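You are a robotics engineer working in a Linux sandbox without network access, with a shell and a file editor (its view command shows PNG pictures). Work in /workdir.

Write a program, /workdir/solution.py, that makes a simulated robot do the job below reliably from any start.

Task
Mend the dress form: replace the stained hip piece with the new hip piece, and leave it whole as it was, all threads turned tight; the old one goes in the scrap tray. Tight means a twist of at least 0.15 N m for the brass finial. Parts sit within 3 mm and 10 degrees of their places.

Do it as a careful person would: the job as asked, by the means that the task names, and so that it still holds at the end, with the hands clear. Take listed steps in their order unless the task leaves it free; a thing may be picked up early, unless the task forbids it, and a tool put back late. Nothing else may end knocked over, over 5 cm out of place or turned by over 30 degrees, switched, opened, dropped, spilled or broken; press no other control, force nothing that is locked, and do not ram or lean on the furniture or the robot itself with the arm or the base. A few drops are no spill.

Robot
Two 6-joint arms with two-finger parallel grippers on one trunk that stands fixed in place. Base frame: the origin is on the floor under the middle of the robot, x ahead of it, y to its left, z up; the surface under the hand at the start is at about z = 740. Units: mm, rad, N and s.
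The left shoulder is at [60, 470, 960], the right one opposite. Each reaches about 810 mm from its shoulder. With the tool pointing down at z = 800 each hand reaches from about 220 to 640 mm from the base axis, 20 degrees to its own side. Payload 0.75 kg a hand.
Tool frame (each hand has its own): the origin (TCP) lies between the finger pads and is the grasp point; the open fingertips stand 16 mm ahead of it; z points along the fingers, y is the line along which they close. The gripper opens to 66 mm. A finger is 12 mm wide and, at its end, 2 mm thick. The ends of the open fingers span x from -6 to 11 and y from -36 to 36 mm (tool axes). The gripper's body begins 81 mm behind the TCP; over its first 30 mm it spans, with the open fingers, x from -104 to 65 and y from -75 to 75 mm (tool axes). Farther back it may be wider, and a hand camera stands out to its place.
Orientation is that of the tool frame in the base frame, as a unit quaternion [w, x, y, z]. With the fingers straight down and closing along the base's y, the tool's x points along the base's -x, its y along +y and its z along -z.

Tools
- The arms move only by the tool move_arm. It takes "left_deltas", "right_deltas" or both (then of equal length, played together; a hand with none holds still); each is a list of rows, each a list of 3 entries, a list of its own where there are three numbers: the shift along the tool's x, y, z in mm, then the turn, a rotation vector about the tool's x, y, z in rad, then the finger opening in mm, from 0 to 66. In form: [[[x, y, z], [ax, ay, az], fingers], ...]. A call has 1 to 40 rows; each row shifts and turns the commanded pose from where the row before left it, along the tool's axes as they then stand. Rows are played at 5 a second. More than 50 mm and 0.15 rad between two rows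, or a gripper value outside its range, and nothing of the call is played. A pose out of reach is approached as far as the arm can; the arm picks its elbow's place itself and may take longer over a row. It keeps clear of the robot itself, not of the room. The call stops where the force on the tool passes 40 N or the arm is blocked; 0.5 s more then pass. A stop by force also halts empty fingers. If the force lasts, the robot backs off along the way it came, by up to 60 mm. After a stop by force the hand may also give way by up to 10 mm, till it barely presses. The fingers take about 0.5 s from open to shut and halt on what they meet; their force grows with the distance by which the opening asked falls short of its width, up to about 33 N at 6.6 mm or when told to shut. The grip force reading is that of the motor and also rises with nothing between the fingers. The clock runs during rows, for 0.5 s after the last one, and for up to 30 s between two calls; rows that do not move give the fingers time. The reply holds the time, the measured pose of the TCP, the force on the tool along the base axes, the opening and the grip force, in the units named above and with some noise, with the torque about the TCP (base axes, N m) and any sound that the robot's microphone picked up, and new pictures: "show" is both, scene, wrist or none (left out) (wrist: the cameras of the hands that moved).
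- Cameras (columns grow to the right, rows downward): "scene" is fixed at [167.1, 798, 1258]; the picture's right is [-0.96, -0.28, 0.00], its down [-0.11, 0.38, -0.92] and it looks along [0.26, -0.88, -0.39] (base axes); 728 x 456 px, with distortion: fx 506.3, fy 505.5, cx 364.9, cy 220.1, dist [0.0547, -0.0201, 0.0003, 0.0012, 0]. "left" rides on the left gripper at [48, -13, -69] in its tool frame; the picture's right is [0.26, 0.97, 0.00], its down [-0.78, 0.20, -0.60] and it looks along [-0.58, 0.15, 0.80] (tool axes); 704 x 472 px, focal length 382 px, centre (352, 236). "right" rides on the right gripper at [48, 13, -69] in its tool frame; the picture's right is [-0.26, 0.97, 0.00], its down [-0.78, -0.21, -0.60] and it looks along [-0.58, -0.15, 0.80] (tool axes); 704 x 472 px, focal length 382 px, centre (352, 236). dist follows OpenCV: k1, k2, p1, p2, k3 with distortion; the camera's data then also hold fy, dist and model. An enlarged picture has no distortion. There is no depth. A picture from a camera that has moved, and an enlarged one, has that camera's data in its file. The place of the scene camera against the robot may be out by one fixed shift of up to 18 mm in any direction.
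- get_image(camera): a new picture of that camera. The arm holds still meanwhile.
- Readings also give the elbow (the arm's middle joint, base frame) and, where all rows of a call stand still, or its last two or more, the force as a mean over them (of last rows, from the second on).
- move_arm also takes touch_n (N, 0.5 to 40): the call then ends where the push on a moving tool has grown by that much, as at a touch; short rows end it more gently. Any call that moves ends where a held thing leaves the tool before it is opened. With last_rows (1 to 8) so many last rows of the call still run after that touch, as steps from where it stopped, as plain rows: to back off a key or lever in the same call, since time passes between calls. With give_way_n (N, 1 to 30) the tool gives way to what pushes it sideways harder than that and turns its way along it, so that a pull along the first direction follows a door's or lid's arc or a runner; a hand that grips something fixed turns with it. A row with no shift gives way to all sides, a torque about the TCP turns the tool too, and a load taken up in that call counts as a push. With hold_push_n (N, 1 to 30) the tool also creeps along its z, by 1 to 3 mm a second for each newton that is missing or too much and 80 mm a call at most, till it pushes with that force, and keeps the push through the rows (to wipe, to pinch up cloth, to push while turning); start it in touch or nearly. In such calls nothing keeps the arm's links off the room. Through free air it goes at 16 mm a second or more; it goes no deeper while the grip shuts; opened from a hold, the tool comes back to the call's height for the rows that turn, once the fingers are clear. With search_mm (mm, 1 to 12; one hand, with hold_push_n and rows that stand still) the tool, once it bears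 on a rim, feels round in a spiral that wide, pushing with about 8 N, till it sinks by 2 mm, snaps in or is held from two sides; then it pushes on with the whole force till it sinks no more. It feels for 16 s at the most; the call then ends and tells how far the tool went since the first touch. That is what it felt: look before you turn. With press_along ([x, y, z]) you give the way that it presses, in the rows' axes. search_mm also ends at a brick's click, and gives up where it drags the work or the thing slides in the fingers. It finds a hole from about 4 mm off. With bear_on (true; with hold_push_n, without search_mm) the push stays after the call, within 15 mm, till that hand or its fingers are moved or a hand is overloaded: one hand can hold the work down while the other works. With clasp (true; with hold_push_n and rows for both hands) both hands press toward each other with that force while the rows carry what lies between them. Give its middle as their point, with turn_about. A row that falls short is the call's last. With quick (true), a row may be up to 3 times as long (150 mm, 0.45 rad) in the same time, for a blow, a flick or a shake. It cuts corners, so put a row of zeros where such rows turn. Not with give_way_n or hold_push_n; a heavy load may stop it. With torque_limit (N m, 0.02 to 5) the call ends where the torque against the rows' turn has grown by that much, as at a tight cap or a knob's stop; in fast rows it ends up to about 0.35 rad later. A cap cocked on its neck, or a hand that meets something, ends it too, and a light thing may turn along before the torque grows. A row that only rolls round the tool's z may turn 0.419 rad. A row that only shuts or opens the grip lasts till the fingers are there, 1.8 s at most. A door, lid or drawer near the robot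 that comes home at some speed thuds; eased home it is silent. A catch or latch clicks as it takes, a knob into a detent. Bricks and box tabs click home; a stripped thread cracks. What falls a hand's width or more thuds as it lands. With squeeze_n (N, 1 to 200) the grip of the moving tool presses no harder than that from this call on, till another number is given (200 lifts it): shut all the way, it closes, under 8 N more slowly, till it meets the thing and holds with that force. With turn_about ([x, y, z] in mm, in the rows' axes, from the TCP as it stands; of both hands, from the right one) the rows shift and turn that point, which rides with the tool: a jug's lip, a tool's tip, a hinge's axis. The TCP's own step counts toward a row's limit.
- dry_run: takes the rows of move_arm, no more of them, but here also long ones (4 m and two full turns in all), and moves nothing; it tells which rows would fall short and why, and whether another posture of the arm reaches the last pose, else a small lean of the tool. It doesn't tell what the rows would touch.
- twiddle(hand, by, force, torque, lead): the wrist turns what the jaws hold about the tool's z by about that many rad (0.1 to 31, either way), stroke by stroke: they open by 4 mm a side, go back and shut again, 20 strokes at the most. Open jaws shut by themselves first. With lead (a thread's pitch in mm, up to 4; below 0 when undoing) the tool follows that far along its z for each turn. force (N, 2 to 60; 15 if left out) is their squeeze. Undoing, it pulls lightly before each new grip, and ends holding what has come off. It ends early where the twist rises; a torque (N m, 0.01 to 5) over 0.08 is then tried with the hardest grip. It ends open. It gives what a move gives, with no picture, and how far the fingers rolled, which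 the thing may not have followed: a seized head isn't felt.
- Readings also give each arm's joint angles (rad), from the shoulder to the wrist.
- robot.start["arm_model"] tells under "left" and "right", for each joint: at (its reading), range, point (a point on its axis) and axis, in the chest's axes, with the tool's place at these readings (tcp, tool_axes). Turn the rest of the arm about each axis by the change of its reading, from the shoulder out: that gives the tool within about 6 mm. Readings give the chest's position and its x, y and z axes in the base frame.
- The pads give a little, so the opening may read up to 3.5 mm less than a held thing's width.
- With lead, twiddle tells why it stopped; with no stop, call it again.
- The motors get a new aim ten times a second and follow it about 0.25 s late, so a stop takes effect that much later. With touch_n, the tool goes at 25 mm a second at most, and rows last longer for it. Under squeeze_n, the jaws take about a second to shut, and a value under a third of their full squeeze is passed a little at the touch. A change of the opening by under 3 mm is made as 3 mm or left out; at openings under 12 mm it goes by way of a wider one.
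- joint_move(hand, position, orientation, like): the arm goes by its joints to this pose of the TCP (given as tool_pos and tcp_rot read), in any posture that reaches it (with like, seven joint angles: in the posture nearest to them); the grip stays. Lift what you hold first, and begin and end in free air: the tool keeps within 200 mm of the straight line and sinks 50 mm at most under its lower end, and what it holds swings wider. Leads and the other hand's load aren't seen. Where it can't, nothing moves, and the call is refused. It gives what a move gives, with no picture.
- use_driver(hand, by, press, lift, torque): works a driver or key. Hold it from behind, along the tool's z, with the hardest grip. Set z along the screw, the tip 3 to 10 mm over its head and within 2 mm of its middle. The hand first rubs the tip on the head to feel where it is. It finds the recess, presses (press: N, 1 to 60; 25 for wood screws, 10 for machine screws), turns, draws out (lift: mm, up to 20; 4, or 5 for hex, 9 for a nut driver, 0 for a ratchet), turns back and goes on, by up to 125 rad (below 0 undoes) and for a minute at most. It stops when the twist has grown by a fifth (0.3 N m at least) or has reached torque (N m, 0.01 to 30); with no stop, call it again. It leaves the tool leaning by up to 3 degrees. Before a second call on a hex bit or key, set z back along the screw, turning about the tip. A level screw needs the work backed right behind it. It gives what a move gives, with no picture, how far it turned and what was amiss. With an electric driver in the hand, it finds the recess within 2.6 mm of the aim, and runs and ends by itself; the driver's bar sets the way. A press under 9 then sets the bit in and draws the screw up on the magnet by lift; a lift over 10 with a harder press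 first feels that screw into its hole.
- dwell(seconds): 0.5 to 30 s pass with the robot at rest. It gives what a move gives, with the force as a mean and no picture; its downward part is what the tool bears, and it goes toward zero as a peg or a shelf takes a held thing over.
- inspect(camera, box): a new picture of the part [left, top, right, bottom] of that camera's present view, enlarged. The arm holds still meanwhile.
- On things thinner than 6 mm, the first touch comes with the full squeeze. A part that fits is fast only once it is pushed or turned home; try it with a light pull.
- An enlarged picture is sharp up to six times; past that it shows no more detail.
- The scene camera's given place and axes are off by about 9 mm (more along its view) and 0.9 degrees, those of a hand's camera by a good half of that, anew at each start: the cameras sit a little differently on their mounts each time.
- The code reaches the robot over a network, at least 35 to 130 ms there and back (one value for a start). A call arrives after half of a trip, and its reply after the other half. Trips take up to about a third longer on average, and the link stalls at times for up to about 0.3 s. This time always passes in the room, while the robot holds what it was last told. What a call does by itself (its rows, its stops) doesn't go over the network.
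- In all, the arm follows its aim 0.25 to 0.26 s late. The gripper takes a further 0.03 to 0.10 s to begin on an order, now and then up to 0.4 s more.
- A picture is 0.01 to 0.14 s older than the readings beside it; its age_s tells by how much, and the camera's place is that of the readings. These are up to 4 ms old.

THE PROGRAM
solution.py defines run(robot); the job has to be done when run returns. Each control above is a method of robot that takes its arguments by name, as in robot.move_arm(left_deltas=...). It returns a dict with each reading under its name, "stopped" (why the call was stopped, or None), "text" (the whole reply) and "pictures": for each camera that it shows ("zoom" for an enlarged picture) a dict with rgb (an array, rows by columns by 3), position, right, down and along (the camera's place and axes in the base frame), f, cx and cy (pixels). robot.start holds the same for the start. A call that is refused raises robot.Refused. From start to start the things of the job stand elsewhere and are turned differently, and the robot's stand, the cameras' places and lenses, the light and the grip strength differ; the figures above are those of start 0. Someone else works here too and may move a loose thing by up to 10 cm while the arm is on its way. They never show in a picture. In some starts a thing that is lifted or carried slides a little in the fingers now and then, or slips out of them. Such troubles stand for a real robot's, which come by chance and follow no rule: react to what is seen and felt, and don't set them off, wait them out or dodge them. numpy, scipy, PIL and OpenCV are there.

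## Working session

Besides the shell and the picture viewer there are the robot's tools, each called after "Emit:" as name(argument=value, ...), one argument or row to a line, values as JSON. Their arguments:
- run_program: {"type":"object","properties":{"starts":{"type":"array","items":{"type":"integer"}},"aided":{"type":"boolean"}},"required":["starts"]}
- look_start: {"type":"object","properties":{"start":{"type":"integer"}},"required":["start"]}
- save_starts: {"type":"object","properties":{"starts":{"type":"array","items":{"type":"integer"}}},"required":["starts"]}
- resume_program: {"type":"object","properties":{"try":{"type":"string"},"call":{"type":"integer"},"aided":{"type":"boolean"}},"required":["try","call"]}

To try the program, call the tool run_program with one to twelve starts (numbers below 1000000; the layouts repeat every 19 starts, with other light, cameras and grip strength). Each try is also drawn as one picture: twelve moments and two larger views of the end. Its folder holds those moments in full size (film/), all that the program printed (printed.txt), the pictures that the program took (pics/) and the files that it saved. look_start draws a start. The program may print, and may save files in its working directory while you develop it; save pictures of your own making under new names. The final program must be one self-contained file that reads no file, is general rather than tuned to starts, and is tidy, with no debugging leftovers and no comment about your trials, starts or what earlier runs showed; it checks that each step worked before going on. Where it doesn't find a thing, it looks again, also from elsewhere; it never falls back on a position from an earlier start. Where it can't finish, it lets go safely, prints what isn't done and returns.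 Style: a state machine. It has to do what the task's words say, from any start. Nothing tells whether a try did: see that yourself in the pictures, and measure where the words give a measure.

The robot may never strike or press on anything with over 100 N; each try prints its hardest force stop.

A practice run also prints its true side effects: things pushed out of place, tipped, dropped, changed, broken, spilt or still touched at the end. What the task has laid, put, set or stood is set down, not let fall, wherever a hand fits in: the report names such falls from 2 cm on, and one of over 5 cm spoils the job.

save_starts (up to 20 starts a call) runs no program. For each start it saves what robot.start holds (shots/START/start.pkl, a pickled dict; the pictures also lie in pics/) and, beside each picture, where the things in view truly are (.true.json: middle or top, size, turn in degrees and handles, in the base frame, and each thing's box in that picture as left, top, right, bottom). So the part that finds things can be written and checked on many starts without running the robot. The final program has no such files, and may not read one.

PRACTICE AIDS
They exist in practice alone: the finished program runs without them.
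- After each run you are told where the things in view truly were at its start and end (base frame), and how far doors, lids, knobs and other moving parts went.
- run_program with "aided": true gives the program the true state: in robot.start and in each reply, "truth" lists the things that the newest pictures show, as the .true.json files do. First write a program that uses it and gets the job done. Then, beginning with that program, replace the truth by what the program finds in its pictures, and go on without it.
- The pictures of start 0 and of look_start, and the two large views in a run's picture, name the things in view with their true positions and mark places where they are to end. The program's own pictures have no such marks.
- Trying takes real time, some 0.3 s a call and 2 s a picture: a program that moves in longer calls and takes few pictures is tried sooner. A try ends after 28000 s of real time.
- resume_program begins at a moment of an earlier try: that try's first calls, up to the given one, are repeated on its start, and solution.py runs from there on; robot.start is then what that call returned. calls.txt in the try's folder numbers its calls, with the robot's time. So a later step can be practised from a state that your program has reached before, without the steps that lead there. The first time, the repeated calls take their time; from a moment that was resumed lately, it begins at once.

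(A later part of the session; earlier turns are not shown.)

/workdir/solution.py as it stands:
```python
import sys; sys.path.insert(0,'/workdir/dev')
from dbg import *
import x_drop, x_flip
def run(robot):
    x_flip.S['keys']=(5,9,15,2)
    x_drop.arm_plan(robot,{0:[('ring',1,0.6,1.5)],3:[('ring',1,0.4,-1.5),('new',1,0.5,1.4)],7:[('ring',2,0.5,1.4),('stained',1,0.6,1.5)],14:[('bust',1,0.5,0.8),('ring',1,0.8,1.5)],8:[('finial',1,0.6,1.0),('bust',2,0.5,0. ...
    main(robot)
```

Emit:
run_program(
  starts=[5,9,15,2,0,3,7,14,8,12],
  aided=true,
)

```text
start 5: the program ran to its end; ended at 1342 s after 673 calls; force stops 0; side effects: none; picture: runs/039_start5/film.png
truly, at the start (base frame, mm): dress form stand middle [395.0, 8.0, 851.0], turned -141.0 degrees; new hip piece middle [337.0, 273.0, 777.0], turned -130.0 degrees; bust piece middle [394.0, 10.0, 894.0], turned -141.0 degrees; oak neck ring middle [395.0, 8.0, 943.0], turned -141.0 degrees; brass finial middle [395.0, 8.0, 964.0], turned -141.0 degrees; stained hip piece middle [395.0, 8.0, 819.0], turned -141.0 degrees; form scrap top [406.0, -232.0, 744.0], turned -89.0 degrees; spare part board middle [354.0, 376.0, 746.0], turned -97.0 degrees; scrap tray middle [406.0, -232.0, 757.0], turned -89.0 degrees
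truly, at the end (base frame, mm): dress form stand middle [395.0, 9.0, 851.0], turned -140.0 degrees; new hip piece middle [395.0, 9.0, 819.0], turned 38.0 degrees; bust piece middle [394.0, 11.0, 894.0], turned -141.0 degrees; oak neck ring middle [395.0, 10.0, 943.0], turned 116.0 degrees; brass finial middle [395.0, 9.0, 964.0], turned 144.0 degrees; stained hip piece middle [409.0, -230.0, 775.0], turned -179.0 degrees; form scrap top [410.0, -230.0, 744.0], turned -89.0 degrees; spare part board middle [354.0, 376.0, 746.0], turned -97.0 degrees
(belief flipped)
TAKE: no hand can take the neck ring where it has to go
(parked upside down)
The finial is tightened to 0.23 N m.
The dress form is mended and the stained hip piece is in the scrap tray.

start 9: the program ran to its end; ended at 1432 s after 714 calls; force stops 0; side effects: none; picture: runs/039_start9/film.png
truly, at the start (base frame, mm): dress form stand middle [467.0, 98.0, 851.0], turned -46.0 degrees; new hip piece middle [408.0, 313.0, 780.0], turned 47.0 degrees; bust piece middle [465.0, 96.0, 894.0], turned -46.0 degrees; oak neck ring middle [467.0, 98.0, 943.0], turned -46.0 degrees; brass finial middle [467.0, 98.0, 964.0], turned -46.0 degrees; stained hip piece middle [467.0, 98.0, 819.0], turned -46.0 degrees; form scrap top [372.0, -131.0, 744.0], turned -100.0 degrees; scrap tray middle [372.0, -131.0, 757.0], turned -100.0 degrees; spare part board middle [339.0, 386.0, 746.0], turned -77.0 degrees
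truly, at the end (base frame, mm): dress form stand middle [467.0, 100.0, 851.0], turned -46.0 degrees; new hip piece middle [467.0, 100.0, 819.0], turned -47.0 degrees; bust piece middle [465.0, 99.0, 894.0], turned -44.0 degrees; oak neck ring middle [466.0, 101.0, 943.0], turned 22.0 degrees; brass finial middle [467.0, 100.0, 964.0], turned 112.0 degrees; stained hip piece middle [364.0, -119.0, 775.0], turned -86.0 degrees; form scrap top [372.0, -131.0, 744.0], turned -100.0 degrees; spare part board middle [339.0, 386.0, 746.0], turned -77.0 degrees
(belief flipped)
TAKE: no hand can take the neck ring where it has to go
(parked upside down)
PUT: the new hip piece doesn't go on the post
The finial is tightened to 0.23 N m.
The dress form is mended and the stained hip piece is in the scrap tray.

start 15: the program ran to its end; ended at 1267 s after 573 calls; force stops 0; side effects: none; picture: runs/039_start15/film.png
truly, at the start (base frame, mm): dress form stand middle [482.0, 145.0, 851.0], turned -81.0 degrees; new hip piece middle [418.0, 456.0, 781.0], turned -70.0 degrees; bust piece middle [480.0, 144.0, 894.0], turned -81.0 degrees; oak neck ring middle [482.0, 145.0, 943.0], turned -81.0 degrees; brass finial middle [482.0, 145.0, 964.0], turned -81.0 degrees; stained hip piece middle [482.0, 145.0, 819.0], turned -81.0 degrees; form scrap top [438.0, -192.0, 744.0], turned -71.0 degrees; spare part board middle [471.0, 388.0, 746.0], turned -63.0 degrees
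truly, at the end (base frame, mm): dress form stand middle [483.0, 146.0, 851.0], turned -80.0 degrees; new hip piece middle [483.0, 145.0, 819.0], turned 102.0 degrees; bust piece middle [481.0, 145.0, 894.0], turned -79.0 degrees; oak neck ring middle [484.0, 146.0, 943.0], turned -92.0 degrees; brass finial middle [483.0, 146.0, 964.0], turned -112.0 degrees; stained hip piece middle [427.0, -160.0, 775.0], turned -41.0 degrees; form scrap top [438.0, -193.0, 744.0], turned -71.0 degrees; spare part board middle [471.0, 388.0, 746.0], turned -63.0 degrees
(belief flipped)
TAKE: no hand can take the neck ring where it has to go
(parked upside down)
The finial is tightened to 0.28 N m.
The dress form is mended and the stained hip piece is in the scrap tray.

start 2: the program ran to its end; ended at 1389 s after 667 calls; force stops 0; side effects: none; picture: runs/039_start2/film.png
truly, at the start (base frame, mm): dress form stand middle [367.0, 1.0, 851.0], turned -23.0 degrees; new hip piece middle [450.0, 221.0, 783.0], turned 129.0 degrees; bust piece middle [366.0, -1.0, 894.0], turned -23.0 degrees; oak neck ring middle [367.0, 1.0, 943.0], turned -23.0 degrees; brass finial middle [367.0, 1.0, 964.0], turned -23.0 degrees; stained hip piece middle [367.0, 1.0, 819.0], turned -23.0 degrees; form scrap top [430.0, -207.0, 744.0], turned -90.0 degrees; spare part board middle [395.0, 268.0, 746.0], turned -121.0 degrees; scrap tray middle [430.0, -207.0, 757.0], turned -90.0 degrees
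truly, at the end (base frame, mm): dress form stand middle [369.0, -7.0, 851.0], turned -32.0 degrees; new hip piece middle [369.0, -7.0, 819.0], turned 146.0 degrees; bust piece middle [368.0, -9.0, 894.0], turned -32.0 degrees; oak neck ring middle [369.0, -7.0, 943.0], turned -140.0 degrees; brass finial middle [369.0, -7.0, 964.0], turned 116.0 degrees; stained hip piece middle [429.0, -205.0, 775.0], turned 0.0 degrees; form scrap top [430.0, -207.0, 744.0], turned -90.0 degrees; spare part board middle [395.0, 268.0, 746.0], turned -121.0 degrees
(belief flipped)
TAKE: no hand can take the neck ring where it has to go
(parked upside down)
PUT: the stand is not where it was
The finial is tightened to 0.24 N m.
The dress form is mended and the stained hip piece is in the scrap tray.

start 0: the program ran to its end; ended at 1239 s after 622 calls; force stops 0; side effects: none; picture: runs/039_start0/film.png
truly, at the start (base frame, mm): dress form stand middle [465.0, 86.0, 851.0], turned -110.0 degrees; new hip piece middle [253.0, 279.0, 783.0], turned -70.0 degrees; bust piece middle [463.0, 86.0, 894.0], turned -110.0 degrees; oak neck ring middle [465.0, 86.0, 943.0], turned -110.0 degrees; brass finial middle [465.0, 86.0, 964.0], turned -110.0 degrees; stained hip piece middle [465.0, 86.0, 819.0], turned -110.0 degrees; form scrap top [357.0, -320.0, 744.0], turned -91.0 degrees; spare part board middle [293.0, 277.0, 746.0], turned -68.0 degrees; scrap tray middle [357.0, -320.0, 757.0], turned -91.0 degrees
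truly, at the end (base frame, mm): dress form stand middle [468.0, 88.0, 851.0], turned -113.0 degrees; new hip piece middle [468.0, 88.0, 819.0], turned 66.0 degrees; bust piece middle [466.0, 89.0, 894.0], turned -115.0 degrees; oak neck ring middle [469.0, 87.0, 943.0], turned 129.0 degrees; brass finial middle [468.0, 88.0, 964.0], turned 29.0 degrees; stained hip piece middle [357.0, -307.0, 775.0], turned 90.0 degrees; scrap tray middle [357.0, -320.0, 757.0], turned -91.0 degrees; spare part board middle [293.0, 277.0, 746.0], turned -68.0 degrees
(forced drop) neck ring
PUT: forced drop
The finial is tightened to 0.22 N m.
The dress form is mended and the stained hip piece is in the scrap tray.

start 3: the program ran to its end; ended at 1017 s after 401 calls; force stops 0; side effects: form neck is still touched; picture: runs/039_start3/film.png
truly, at the start (base frame, mm): dress form stand middle [428.0, -58.0, 851.0], turned -35.0 degrees; new hip piece middle [502.0, 256.0, 783.0], turned -180.0 degrees; bust piece middle [427.0, -59.0, 894.0], turned -35.0 degrees; oak neck ring middle [428.0, -58.0, 943.0], turned -35.0 degrees; brass finial middle [428.0, -58.0, 964.0], turned -35.0 degrees; stained hip piece middle [428.0, -58.0, 819.0], turned -35.0 degrees; form scrap top [393.0, -287.0, 744.0], turned -125.0 degrees; scrap tray middle [393.0, -287.0, 757.0], turned -125.0 degrees; spare part board middle [443.0, 246.0, 746.0], turned -71.0 degrees
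truly, at the end (base frame, mm): dress form stand middle [428.0, -58.0, 851.0], turned -35.0 degrees; new hip piece middle [429.0, -58.0, 819.0], turned 144.0 degrees; bust piece middle [427.0, -60.0, 894.0], turned -34.0 degrees; oak neck ring middle [320.0, 471.0, 1106.0], turned 85.0 degrees; brass finial middle [552.0, -422.0, 756.0], turned -31.0 degrees; stained hip piece middle [393.0, -288.0, 775.0], turned -35.0 degrees; form scrap top [394.0, -287.0, 744.0], turned -125.0 degrees; scrap tray middle [394.0, -287.0, 757.0], turned -125.0 degrees
PUT: the right arm stopped in row 4 (right hand): the held thing left the tool; the commanded pose is now the measured one
(forced drop) neck ring
PUT: forced drop
(forced drop) new hip piece
PUT: forced drop
TAKE: the new hip piece is not where it was
TAKE: the neck ring is not where it was
PUT: there is no place to put the neck ring
PUT: there is no place to put the neck ring
PUT: there is no place to put the neck ring
RECOVER: there is no place to put the neck ring
RECOVER: there is no place to put the neck ring
RECOVER: there is no place to put the neck ring
RECOVER: there is no place to put the neck ring
RECOVER: there is no place to put the neck ring
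RECOVER: there is no place to put the neck ring
Not done: the neck ring is not on the form; the finial is not on the form; the finial has not been tightened; the neck ring was not found again

start 7: the program ran to its end; ended at 1369 s after 646 calls; force stops 0; side effects: none; picture: runs/039_start7/film.png
truly, at the start (base frame, mm): dress form stand middle [406.0, -79.0, 851.0], turned -112.0 degrees; new hip piece middle [370.0, 302.0, 776.0], turned 155.0 degrees; bust piece middle [404.0, -79.0, 894.0], turned -112.0 degrees; oak neck ring middle [406.0, -79.0, 943.0], turned -112.0 degrees; brass finial middle [406.0, -79.0, 964.0], turned -112.0 degrees; stained hip piece middle [406.0, -79.0, 819.0], turned -112.0 degrees; form scrap top [372.0, -385.0, 744.0], turned -70.0 degrees; spare part board middle [333.0, 205.0, 746.0], turned -107.0 degrees; scrap tray middle [372.0, -385.0, 757.0], turned -70.0 degrees
truly, at the end (base frame, mm): dress form stand middle [406.0, -80.0, 851.0], turned -112.0 degrees; new hip piece middle [406.0, -80.0, 819.0], turned 66.0 degrees; bust piece middle [404.0, -79.0, 894.0], turned -113.0 degrees; oak neck ring middle [407.0, -80.0, 943.0], turned -139.0 degrees; brass finial middle [406.0, -80.0, 964.0], turned -78.0 degrees; stained hip piece middle [372.0, -384.0, 775.0], turned -115.0 degrees; scrap tray middle [366.0, -387.0, 757.0], turned -70.0 degrees
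(forced drop) stained hip piece
PUT: forced drop
TAKE: the new hip piece is not where it was
(forced drop) neck ring
PUT: forced drop
The finial is tightened to 0.24 N m.
The dress form is mended and the stained hip piece is in the scrap tray.

start 14: the program ran to its end; ended at 1484 s after 745 calls; force stops 0; side effects: none; picture: runs/039_start14/film.png
truly, at the start (base frame, mm): dress form stand middle [479.0, 67.0, 851.0], turned -112.0 degrees; new hip piece middle [349.0, 294.0, 781.0], turned 16.0 degrees; bust piece middle [477.0, 68.0, 894.0], turned -112.0 degrees; oak neck ring middle [479.0, 67.0, 943.0], turned -112.0 degrees; brass finial middle [479.0, 67.0, 964.0], turned -112.0 degrees; stained hip piece middle [479.0, 67.0, 819.0], turned -112.0 degrees; form scrap top [341.0, -214.0, 744.0], turned -82.0 degrees; scrap tray middle [341.0, -214.0, 757.0], turned -82.0 degrees; spare part board middle [426.0, 337.0, 746.0], turned -71.0 degrees
truly, at the end (base frame, mm): dress form stand middle [483.0, 70.0, 851.0], turned -114.0 degrees; new hip piece middle [483.0, 70.0, 819.0], turned 65.0 degrees; bust piece middle [481.0, 71.0, 894.0], turned -113.0 degrees; oak neck ring middle [482.0, 70.0, 943.0], turned -147.0 degrees; brass finial middle [483.0, 70.0, 964.0], turned -110.0 degrees; stained hip piece middle [340.0, -214.0, 775.0], turned -7.0 degrees; form scrap top [341.0, -214.0, 744.0], turned -82.0 degrees; spare part board middle [426.0, 337.0, 746.0], turned -71.0 degrees
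PUT: the left arm fell short of its aim
(forced drop) bust piece
PUT: forced drop
The finial is tightened to 0.25 N m.
The dress form is mended and the stained hip piece is in the scrap tray.

start 8: the program ran to its end; ended at 1457 s after 573 calls; force stops 0; side effects: none; picture: runs/039_start8/film.png
truly, at the start (base frame, mm): dress form stand middle [477.0, 82.0, 851.0], turned -91.0 degrees; new hip piece middle [505.0, 249.0, 783.0], turned 137.0 degrees; bust piece middle [475.0, 82.0, 894.0], turned -91.0 degrees; oak neck ring middle [477.0, 82.0, 943.0], turned -91.0 degrees; brass finial middle [477.0, 82.0, 964.0], turned -91.0 degrees; stained hip piece middle [477.0, 82.0, 819.0], turned -91.0 degrees; form scrap top [411.0, -316.0, 744.0], turned -65.0 degrees
truly, at the end (base frame, mm): dress form stand middle [475.0, 82.0, 851.0], turned -93.0 degrees; new hip piece middle [475.0, 82.0, 819.0], turned 85.0 degrees; bust piece middle [473.0, 82.0, 894.0], turned -93.0 degrees; oak neck ring middle [477.0, 82.0, 943.0], turned -93.0 degrees; brass finial middle [653.0, -51.0, 752.0], turned 95.0 degrees; stained hip piece middle [409.0, -316.0, 775.0], turned -64.0 degrees; form scrap top [411.0, -316.0, 744.0], turned -65.0 degrees; scrap tray middle [411.0, -316.0, 757.0], turned -65.0 degrees; spare part board middle [448.0, 311.0, 746.0], turned -94.0 degrees
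(forced drop) finial
PUT: forced drop
(forced drop) bust piece
PUT: forced drop
TAKE: the right arm stopped in row 11 (right hand): the held thing left the tool; the commanded pose is now the measured one
TAKE: the bust piece is not where it was
PUT: the right arm stopped in row 5 (right hand): the held thing left the tool; the commanded pose is now the measured one
TAKE: no hand can take the finial where it has to go
TAKE: no hand can take the finial where it has to go
Not done: the finial is not on the form; the finial has not been tightened; the finial was not found again

start 12: the program ran to its end; ended at 1284 s after 573 calls; force stops 0; side effects: none; picture: runs/039_start12/film.png
truly, at the start (base frame, mm): dress form stand middle [294.0, 181.0, 851.0], turned -86.0 degrees; new hip piece middle [355.0, 376.0, 783.0], turned 111.0 degrees; bust piece middle [292.0, 181.0, 894.0], turned -86.0 degrees; oak neck ring middle [294.0, 181.0, 943.0], turned -86.0 degrees; brass finial middle [294.0, 181.0, 964.0], turned -86.0 degrees; stained hip piece middle [294.0, 181.0, 819.0], turned -86.0 degrees; form scrap top [310.0, -179.0, 744.0], turned -127.0 degrees; spare part board middle [373.0, 439.0, 746.0], turned -108.0 degrees
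truly, at the end (base frame, mm): dress form stand middle [295.0, 182.0, 851.0], turned -86.0 degrees; new hip piece middle [295.0, 182.0, 819.0], turned 93.0 degrees; bust piece middle [292.0, 182.0, 894.0], turned -86.0 degrees; oak neck ring middle [295.0, 183.0, 943.0], turned 36.0 degrees; brass finial middle [295.0, 182.0, 964.0], turned -145.0 degrees; stained hip piece middle [308.0, -178.0, 775.0], turned -37.0 degrees; form scrap top [310.0, -179.0, 744.0], turned -127.0 degrees; spare part board middle [373.0, 439.0, 746.0], turned -108.0 degrees
(forced drop) neck ring
PUT: forced drop
(forced drop) finial
PUT: forced drop
The finial is tightened to 0.22 N m.
The dress form is mended and the stained hip piece is in the scrap tray.
```

```bash
cd /workdir; cp snap/solution_038.py solution.py
grep -n 'way \|==\|!!\|DROP\|STOP' runs/039_start3/log.txt | cut -c1-170 | tail -70
```

```text
207: 476.9 == take call 190 neck ring
209: 476.9   way left dip62 az-49 cost57 [427.3 -53.5 937.8] yaw-139 tilt0.0 1s
220: 498.2 == put call 202 neck ring
222: 498.2   way left dip62 az-31 cost165 [554.   76.  739.7] yaw-120 tilt0.0 0s
223: 505.2 DROP neck ring [462.7 -21.4 979.1] yaw-55 tilt38.2
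226: 510.1 !! Trouble('forced drop')
227: 510.1 == recover call 207 
250: 553.2 == decide call 220 
252: 553.2 == take call 220 bust piece
254: 553.2   way left dip44 az-34 cost34 [426.9 -52.9 850.2] yaw-34 tilt0.0 0s
264: 576.5 == put call 230 bust piece
266: 576.5   way left dip44 az24 cost251 [554.  456.  739.7] yaw24 tilt0.0 0s
274: 594.2 == decide call 238 
276: 594.2 == take call 238 stained hip piece
278: 594.2   way right dip33 az-34 cost100 [427.  -53.4 787.7] yaw-34 tilt0.0 2s
289: 623.7 == put call 248 stained hip piece
291: 623.7   way right dip33 az-35 cost22 [ 393.5 -283.2  743.5] yaw-35 tilt0.0 0s
303: 647.6 == decide call 260 
305: 647.6 == take call 260 new hip piece
307: 647.6   way left dip33 az1 cost12 [498.  260.6 752.1] yaw0 tilt0.1 0s
320: 668.7 == put call 271 new hip piece
322: 668.7   way left dip33 az-35 cost27 [427.1 -52.7 787.8] yaw-34 tilt0.0 0s
323: 675.4 DROP new hip piece [491.8 107.2 940.7] yaw-64 tilt68.4
326: 680.4 !! Trouble('forced drop')
327: 680.4 == recover call 276 
347: 716.6 == decide call 287 
349: 716.6 == take call 287 new hip piece
351: 716.6   way left dip-48 az155 cost1411 [580.3  58.3 801.7] yaw173 tilt180.0 3s
359: 734.5 !! Lost('the new hip piece is not where it was')
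360: 734.5 == recover call 294 
375: 771.4 == decide call 303 
377: 771.4 == take call 303 new hip piece
379: 771.4   way left dip15 az168 cost1380 [566.3  -2.6 770.1] yaw38 tilt99.1 1s
391: 790.5 == put call 313 new hip piece
393: 790.5   way left dip15 az-101 cost1193 [427.1 -52.7 787.8] yaw146 tilt0.0 1s
413: 844.8 == decide call 335 
415: 844.8 == take call 335 bust piece
417: 844.8   way left dip44 az24 cost31 [554.6 454.7 739.2] yaw24 tilt0.1 0s
430: 869.7 == put call 347 bust piece
432: 869.7   way left dip44 az-36 cost44 [427.8 -53.  850.2] yaw-35 tilt0.0 0s
452: 919.1 == decide call 370 
454: 919.1 == take call 370 neck ring
456: 919.1   way left dip-58 az123 cost1061 [528.8  27.3 750.4] yaw-18 tilt177.6 1s
460: 937.9 !! Lost('the neck ring is not where it was')
461: 937.9 == recover call 374 
488: 971.1 == decide call 382 
490: 971.1 == take call 382 neck ring
492: 971.1   way left dip-58 az95 cost1046 [490.3  46.7 750.2] yaw75 tilt177.7 2s
531: 992.1 == put call 392 neck ring
533: 992.1 !! Trouble('there is no place to put the neck ring')
534: 992.1 == recover call 392 
564: 992.1 == decide call 393 
566: 992.1 == put call 393 neck ring
568: 992.1 !! Trouble('there is no place to put the neck ring')
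569: 992.1 == recover call 393 
599: 992.1 == decide call 394 
601: 992.1 == put call 394 neck ring
603: 992.1 !! Trouble('there is no place to put the neck ring')
604: 992.1 == recover call 394 
634: 992.1 !! Trouble('there is no place to put the neck ring')
635: 992.1 == recover call 395 
665: 992.1 !! Trouble('there is no place to put the neck ring')
666: 992.1 == recover call 396 
696: 992.1 !! Trouble('there is no place to put the neck ring')
697: 992.1 == recover call 397 
727: 992.1 !! Trouble('there is no place to put the neck ring')
728: 992.1 == recover call 398 
758: 992.1 !! Trouble('there is no place to put the neck ring')
759: 992.1 == recover call 399 
789: 992.1 !! Trouble('there is no place to put the neck ring')
```

```bash
cd /workdir; ls snap | tail -8; wc -l src/*.py; sed -n 440,540p runs/039_start3/log.txt | cut -c1-220
```

```text
src_2
src_3
src_4
src_5
src_6
src_7
src_8
src_9
   267 src/a_head.py
   288 src/b_shapes.py
   191 src/c_calib.py
   180 src/d_fit.py
   140 src/e_plan.py
   207 src/f_arm.py
   407 src/g_scene.py
   186 src/h_reach.py
   465 src/i_hands.py
   161 src/j_job.py
  2492 total
 897.6   fit#132 1 bust piece s0.62 n250 d[ 0.3  0.  -0.1 -0.1 -0.1 -0. ] | stand s0.69 n54 d[ 0.   0.   0.1 -0.   0.   0. ]
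 900.0   glide left [420. -51. 976.] left [-0.6  1.1  1.5  0.1 -0.1  0. ] F [0.5, -0.8, -1.2]
 902.5   glide left [420. -51. 959.] left [-0.3  0.6 -0.2 -0.   0.  -0. ] F [1.3, -2.2, -1.1]
 905.5   glide left [420. -51. 921.] left [ 0.3 -0.  -0.3 -0.1 -0.1 -0.1] F [-0.9, 2.2, -1.7]
 908.7   glide left [420. -51. 881.] left [-0.1  0.7 -0.1  0.1  0.  -0.2] F [-1.3, 0.9, 0.1]
 910.0   glide left [420. -51. 875.] left [-0.3  0.5  0.5 -0.1 -0.  -0.2] F [-1.5, 2.2, -2.1]
 911.6   glide left [420. -51. 869.] left [-0.6  0.8 -0.5 -0.2  0.1 -0.1] F [-2.1, 1.6, 1.7]
 914.1   jaws left 63.0 {} 63.3
 919.1   go right [ 0.31  0.8   1.19 -2.06 -1.45 -0.18] err [-0.2  1.9 -0.2]
 919.1   fit#133 1 bust piece s0.66 n264 d[-0.5  0.4  0.7  0.1  0.3  0. ]
 919.1   fit#134 1 bust piece s0.49 n254 d[-0.7  0.4  0.7 -0.   0.3  0.1]
 919.1   fit#135 1 bust piece s0.67 n264 d[-0.1  0.   0.1 -0.   0.1  0. ] | stand s0.77 n111 d[ 0.2 -0.1 -0.1  0.  -0.  -1.8]
 919.1 == decide call 370 
 919.1    T dress form sta [428.0, -58.0, 851.0] -35.0 0; new hip piece [429.0, -58.0, 819.0] 144.0 0; bust piece [427.0, -60.0, 894.0] -34.0 0; oak neck ring [492.0, 42.0, 745.0] -150.0 180; brass finial [552.0, -422.0,
 919.1 == take call 370 neck ring
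 919.1    T dress form sta [428.0, -58.0, 851.0] -35.0 0; new hip piece [429.0, -58.0, 819.0] 144.0 0; bust piece [427.0, -60.0, 894.0] -34.0 0; oak neck ring [492.0, 42.0, 745.0] -150.0 180; brass finial [552.0, -422.0,
 919.1   way left dip-58 az123 cost1061 [528.8  27.3 750.4] yaw-18 tilt177.6 1s
 928.5   go right [-0.   -0.51  1.87 -0.    1.5  -0.3 ] err [0.9 0.4 0.7]
 937.9   go left [-0.63  0.6   1.51 -0.55  0.51 -2.29] err [0.8 1.3 0.1]
 937.9   fit#136 1 neck ring s0.00 n131 d[ 0.5  0.3 -0.1  0.  -0.   0. ]
 937.9 !! Lost('the neck ring is not where it was')
 937.9 == recover call 374 
 937.9    T dress form sta [428.0, -58.0, 851.0] -35.0 0; new hip piece [429.0, -58.0, 819.0] 144.0 0; bust piece [427.0, -60.0, 894.0] -34.0 0; oak neck ring [492.0, 42.0, 745.0] -150.0 180; brass finial [552.0, -422.0,
 942.3   go left [-0.92  0.4   1.46  0.03  0.8  -1.4 ] err [-1.2  1.  -1.3]
 947.1   go left [-0.73  0.44  1.35  0.08  1.09  0.92] err [-0.3  1.1 -0. ]
 950.0   go left [-0.52  0.76  0.8  -0.17  1.35  1.97] err [-0.9  1.7  3.7]
 955.8   go left [-0.77  0.8   0.62 -0.19  1.52 -1.03] err [-0.3 -0.1 -2.2]
 955.8   fit#137 4 neck ring s0.49 n530 d[ 0.5 -0.9  0.4 -3.1 -4.9 -8.3]
 955.8   fit#138 4 neck ring s0.54 n538 d[ 0.1 -0.6 -0.9 -2.6 -2.1 -1.8]
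 955.8   fit#139 4 neck ring s0.56 n536 d[  1.2  -1.   -6.5  -8.7  15.4 -10.2]
 955.8   fit#140 4 neck ring s0.48 n529 d[-1.2 -2.8 -6.9 -7.9 13.6 -8.6]
 955.8   fit#141 4 neck ring s0.58 n538 d[  1.3  -1.5  -6.3  -2.   16.8 -10.2]
 955.8   fit#142 4 neck ring s0.55 n536 d[  0.9  -0.6  -6.8 -15.7  11.7   2.5]
 955.8   fit#143 4 neck ring s0.49 n529 d[-1.2 -1.7 -6.9  4.1 12.9 -3.3]
 966.4   go left [-1.13  0.7   1.15  0.45  1.34 -0.46] err [-0.8  0.1 -0.8]
 971.1   go left [-0.47  0.59  1.3  -0.39  1.14  1.42] err [ 0.3  0.3 -1. ]
 971.1   fit#144 2 neck ring s0.38 n290 d[-0.3 -0.5  0.4  1.9  1.5  5.5]
 971.1   fit#145 2 neck ring s0.38 n287 d[-0.4 -0.8  0.5 -2.2 -3.1 -0.9]
 971.1   fit#146 2 neck ring s0.18 n285 d[ 3.1 -0.4 -2.7  0.1 -1.5 -3.1]
 971.1   fit#147 2 neck ring s0.50 n293 d[-0.7 -0.2  0.4 -2.  -1.2  7.9]
 971.1   fit#148 2 neck ring s0.29 n288 d[ 1.3 -0.3 -1.6  0.2  0.1 -7.7]
 971.1   fit#149 2 neck ring s0.29 n285 d[ 1.1 -0.8 -0.2  6.7 18.7 -0.9]
 971.1   fit#150 2 neck ring s0.29 n287 d[ 0.8 -1.4 -0.3 11.7 15.8  4.1]
 971.1   fit#151 2 neck ring s0.16 n269 d[ -1.1  -6.   -5.9 -12.    6.4 -11.6]
 971.1   fit#152 2 neck ring s0.24 n286 d[-1.7 -1.3 -1.5 -1.5 17.9 -4.7]
 971.1   fit#153 2 neck ring s0.49 n288 d[ -1.9  -6.4  -5.3   6.1 -19.1  -4.8]
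 971.1   fit#154 2 neck ring s0.54 n294 d[-0.1  0.   0.1  0.2 -0.1  3.5]
 971.1   fit#155 2 neck ring s0.38 n286 d[-0.2 -0.2  0.3 -0.9 -1.6  1.9]
 971.1 == decide call 382 
 971.1    T dress form sta [428.0, -58.0, 851.0] -35.0 0; new hip piece [429.0, -58.0, 819.0] 144.0 0; bust piece [427.0, -60.0, 894.0] -34.0 0; oak neck ring [492.0, 42.0, 745.0] -150.0 180; brass finial [552.0, -422.0,
 971.1 == take call 382 neck ring
 971.1    T dress form sta [428.0, -58.0, 851.0] -35.0 0; new hip piece [429.0, -58.0, 819.0] 144.0 0; bust piece [427.0, -60.0, 894.0] -34.0 0; oak neck ring [492.0, 42.0, 745.0] -150.0 180; brass finial [552.0, -422.0,
 971.1   way left dip-58 az95 cost1046 [490.3  46.7 750.2] yaw75 tilt177.7 2s
 982.0   go left [-0.57  0.56  1.59 -0.71  0.63 -1.83] err [-1.  -0.6 -0.6]
 982.0   fit#156 1 neck ring s0.49 n132 d[-0.1  1.3  2.2 -2.   1.2 -0. ]
 983.9   go left [-0.62  0.75  1.46 -0.75  0.56 -1.82] err [-0.2  0.   0.2]
 983.9   fit#157 1 neck ring s0.49 n132 d[ 0.1 -0.4  1.  -0.3  0.8 -0. ]
 985.1   settle left [ 1.3  2.5  2.3 -2.4  2.   0.2] -> [-0.5  0.5 -0.8 -0.4  0.4 -0.4] miss 1.1 n1
 987.3   glide left [489.  54. 759.] left [-0.7 -0.3 -0.3  0.2  0.  -0.2] F [-0.7, 0.8, -0.9]
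 987.3   fit#158 1 neck ring s0.47 n130 d[ 0.3 -0.3 -0.6 -0.1  0.3 -0. ]
 987.3   settle left [-0.4 -0.5 -0.9  0.1  0.3 -0.2] -> [-0.4 -0.5 -0.9  0.1  0.3 -0.2] miss 1.2 n0
 989.0   jaws left 0 {'squeeze_n': 28.0} 29.4
 992.1   glide left [490.  54. 809.] left [-1.   0.4 -0.6  0.1  0.4 -0.1] F [2.2, -1.2, -1.2]
 992.1   fit#159 1 neck ring s0.45 n111 d[ 0.9  0.1 -0.3 -2.  -1.   0. ]
 992.1   fit#160 1 neck ring s0.46 n111 d[ 0.9  0.  -0.5  2.8  0.9 -0. ]
 992.1   fit#161 1 neck ring s0.46 n115 d[ 0.9  0.3  0.5  0.3 -1.1 -0. ]
 992.1   fit#162 1 neck ring s0.44 n110 d[ 1.   0.1 -0.3  7.5  3.5 -0. ]
 992.1   fit#163 1 neck ring s0.46 n110 d[ 1.   0.3  0.6 -7.2 -1.5  0. ]
 992.1   fit#164 1 neck ring s0.31 n121 d[ 1.7  0.6  1.9  9.6  4.5 -3.5]
 992.1   fit#165 1 neck ring s0.36 n115 d[  1.4   0.6   2.1 -12.3  -3.3   0. ]
 992.1   fit#166 1 neck ring s0.45 n111 d[ 0.9  0.   4.4 -2.5 -0.4  0. ]
 992.1   fit#167 1 neck ring s0.46 n110 d[ 0.9  0.   4.4  2.8  1.2 -0. ]
 992.1   fit#168 1 neck ring s0.46 n114 d[ 1.   0.2  5.2 -0.1 -0.5 -0. ]
 992.1   fit#169 1 neck ring s0.44 n110 d[ 1.   0.   4.5  7.9  3.6 -0. ]
 992.1   fit#170 1 neck ring s0.46 n110 d[ 1.   0.3  5.3 -7.7 -0.9  0. ]
 992.1   fit#171 1 neck ring s0.35 n117 d[ 1.3  0.1  5.1 12.5  4.8 -2.8]
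 992.1   fit#172 1 neck ring s0.41 n114 d[  1.1   0.5   6.1 -14.8  -3.4   0. ]
 992.1   fit#173 1 neck ring s0.44 n111 d[ 0.8  0.1 -5.  -1.3 -1.7  0. ]
 992.1   fit#174 1 neck ring s0.46 n110 d[ 0.8  0.  -5.3  3.   0.3  0. ]
 992.1   fit#175 1 neck ring s0.44 n110 d[ 0.9  0.2 -4.6 -0.6  0.2  0. ]
 992.1   fit#176 1 neck ring s0.43 n110 d[ 1.   0.1 -5.1  6.9  3.6 -0. ]
 992.1   fit#177 1 neck ring s0.45 n114 d[ 1.   0.4 -3.9 -6.4 -3.1 -0. ]
 992.1   fit#178 1 neck ring s0.31 n113 d[ 1.7  0.8 -2.2 10.   4.3 -3.2]
 992.1   fit#179 1 neck ring s0.34 n114 d[  1.8   0.7  -1.5 -10.5  -1.9  -0. ]
 992.1   fit#180 1 neck ring s0.45 n111 d[ 1.   0.  10.1 -2.7  0.3  0. ]
 992.1   fit#181 1 neck ring s0.46 n110 d[ 1.   0.  10.2  2.8  1.6 -0. ]
 992.1   fit#182 1 neck ring s0.45 n119 d[ 0.9  0.1 10.  -4.3  2.4  0. ]
 992.1   fit#183 1 neck ring s0.44 n110 d[ 1.1  0.  10.3  8.2  3.7 -0. ]
 992.1   fit#184 1 neck ring s0.44 n110 d[ 1.1  0.3 10.9 -8.4 -0.4  0. ]
 992.1   fit#185 1 neck ring s0.35 n120 d[ 0.5  0.7  9.3 11.6  3.8 -3.4]
 992.1   fit#186 1 neck ring s0.18 n119 d[ 0.   2.5  0.4  2.3 -0.3 -0. ]
 992.1 == put call 392 neck ring
 992.1    T dress form sta [428.0, -58.0, 851.0] -35.0 0; new hip piece [429.0, -58.0, 819.0] 144.0 0; bust piece [427.0, -60.0, 894.0] -34.0 0; oak neck ring [494.0, 42.0, 796.0] -150.0 180; brass finial [552.0, -422.0,
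 992.1 !! Trouble('there is no place to put the neck ring')
 992.1 == recover call 392 
 992.1    T dress form sta [428.0, -58.0, 851.0] -35.0 0; new hip piece [429.0, -58.0, 819.0] 144.0 0; bust piece [427.0, -60.0, 894.0] -34.0 0; oak neck ring [494.0, 42.0, 796.0] -150.0 180; brass finial [552.0, -422.0,
 992.1   fit#187 1 neck ring s0.46 n111 d[ 0.   0.  -0.1 -0.7 -0.1 -0. ]
 992.1   fit#188 1 neck ring s0.47 n110 d[ 0.   0.  -0.2  4.2  1.8 -0. ]
 992.1   fit#189 1 neck ring s0.47 n113 d[ 0.1  0.1  0.8  2.  -0.1 -0. ]
 992.1   fit#190 1 neck ring s0.44 n110 d[ 0.1  0.1 -0.   8.8  4.5 -0. ]
 992.1   fit#191 1 neck ring s0.48 n110 d[ 0.1  0.2  0.9 -5.5 -0.7  0. ]
```

```bash
cd /workdir; cat src/j_job.py
```

```text
# ------------------------------------------------------------------ the job

class State(enum.Enum):
    EXPLORE = enum.auto()
    DECIDE = enum.auto()
    UNSCREW = enum.auto()
    TAKE = enum.auto()
    PUT = enum.auto()
    TIGHTEN = enum.auto()
    INSPECT = enum.auto()
    RECOVER = enum.auto()
    GIVE_UP = enum.auto()
    DONE = enum.auto()


class Job:
    """The state machine. Each state is a method that returns the next; trouble leads to RECOVER."""

    PATIENCE, MOST_STATES = 14, 150

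    def __init__(self, robot):
        self.rig = Rig(robot)
        self.scene = Scene(self.rig)
        self.hands = Hands(self.scene)
        self.explored = self.tight = False
        self.part, self.missing = None, []
        self.troubles = self.setbacks = 0
        self.mishaps = (Trouble, robot.Refused, ValueError)

    def run(self, state=State.EXPLORE):
        for count in itertools.count():
            if state is State.DONE:
                return
            try:
                state = getattr(self, state.name.lower())() if count < self.MOST_STATES else self.give_up()
            except self.mishaps as trouble:
                print(f"{state.name}: {trouble}")
                self.troubles += self.PATIENCE / 2 if isinstance(trouble, Hopeless) else 1
                self.setbacks += 1
                if isinstance(trouble, Lost):
                    self.miss(trouble.body)
                state = State.RECOVER if self.troubles < self.PATIENCE else State.GIVE_UP

    def miss(self, body):
        if body not in self.missing:
            self.missing.append(body)

    def reach(self, part):
        """Plans for a part; after setbacks in a row, other ways than the best are tried."""
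        return Reach(self.scene, part, whim=120 * max(self.setbacks - 1, 0))

    def explore(self):
        self.scene.explore()
        self.explored = True
        return State.DECIDE

    def decide(self):
        """Picks the next step from where the parts are."""
        scene = self.scene
        if any(arm.held for arm in self.rig.arms):
            return State.PUT
        if scene.on_post(scene.old.pose):
            if scene.finial in scene.stack:
                return State.UNSCREW
            parts = (scene.finial, scene.ring, scene.bust, scene.old)
            self.part = next(part for part in parts if scene.on_post(part.pose))
            return State.TAKE
        self.part = scene.due() if scene.in_tray(scene.old) else scene.old
        if self.part:
            return State.TAKE
        return State.INSPECT if self.tight else State.TIGHTEN

    def unscrew(self):
        with Wrench(self.hands) as wrench:
            wrench.unscrew()
        self.hands.check_hold(wrench.arm)
        return State.PUT

    def take(self):
        access = self.reach(self.part).way_to_take()
        if access is None:
            self.miss(self.part)
            raise Hopeless(f"no hand can take the {self.part.name} where it has to go")
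        self.hands.take(self.part, access)
        return State.PUT

    def put(self):
        arm = next(arm for arm in self.rig.arms if arm.held)
        access = self.reach(arm.held).way_to_put(arm, self.hands.grip)
        if self.scene.on_post(access.place):
            self.hands.thread(access)
        else:
            self.hands.set_down(access)
        self.setbacks = 0
        return State.DECIDE

    def tighten(self):
        scene, finial = self.scene, self.scene.finial
        with Wrench(self.hands) as wrench:
            twist = wrench.tighten()
        self.hands.view_seat(finial, wrench.helper)
        gap = scene.height(finial) - finial.seat
        if twist < TIGHT or gap > 1.2:
            raise Trouble(f"the finial stands {gap:.1f} mm off its seat at a twist of {twist:.2f} N m")
        self.tight = True
        print(f"The finial is tightened to {twist:.2f} N m.")
        return State.DECIDE

    def inspect(self):
        scene = self.scene
        scene.locate(scene.old)
        scene.locate(scene.stand)
        if not scene.in_tray(scene.old):
            return State.DECIDE
        for arm in self.rig.arms:
            scene.go_home(arm)
        print("The dress form is mended and the stained hip piece is in the scrap tray.")
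        return State.DONE

    def recover(self):
        """Gets the hands clear, puts down what is held badly and finds again what is missing."""
        hands, unsure = self.hands, []
        for arm in self.rig.arms:
            if arm.held:
                self.miss(arm.held)
                if not hands.holds_well(arm):
                    unsure.append(arm)
        for arm in sorted(self.rig.arms, key=lambda arm: -arm.tool.p[2]):
            hands.get_clear(arm)
        for arm in unsure:
            hands.abandon(arm)
        self.missing = [body for body in self.missing if all(arm.held is not body for arm in self.rig.arms)]
        if not self.explored:
            self.missing.clear()
            return State.EXPLORE
        self.missing.sort(key=lambda body: self.scene.carrier(body) is not self.scene.stand)
        while self.missing:
            hands.seek(self.missing[0])
            self.missing.pop(0)
        return State.DECIDE

    def give_up(self):
        """Sets down what is held, draws the hands back and tells what is left to do."""
        scene, hands = self.scene, self.hands
        for step in (hands.get_clear, hands.abandon, scene.go_home):
            for arm in self.rig.arms:
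                with contextlib.suppress(*self.mishaps):
                    step(arm)
        steps = [(self.explored and scene.in_tray(scene.old), "the stained hip piece is not in the tray")]
        steps += [(part in scene.stack, f"the {part.name} is not on the form")
                  for part in (scene.new, scene.bust, scene.ring, scene.finial)]
        steps += [(self.tight, "the finial has not been tightened")]
        steps += [(False, f"the {body.name} was not found again") for body in self.missing]
        print("Not done:", "; ".join(words for done, words in steps if not done) or "the last check failed")
        return State.DONE


def run(robot):
    Job(robot).run()
```

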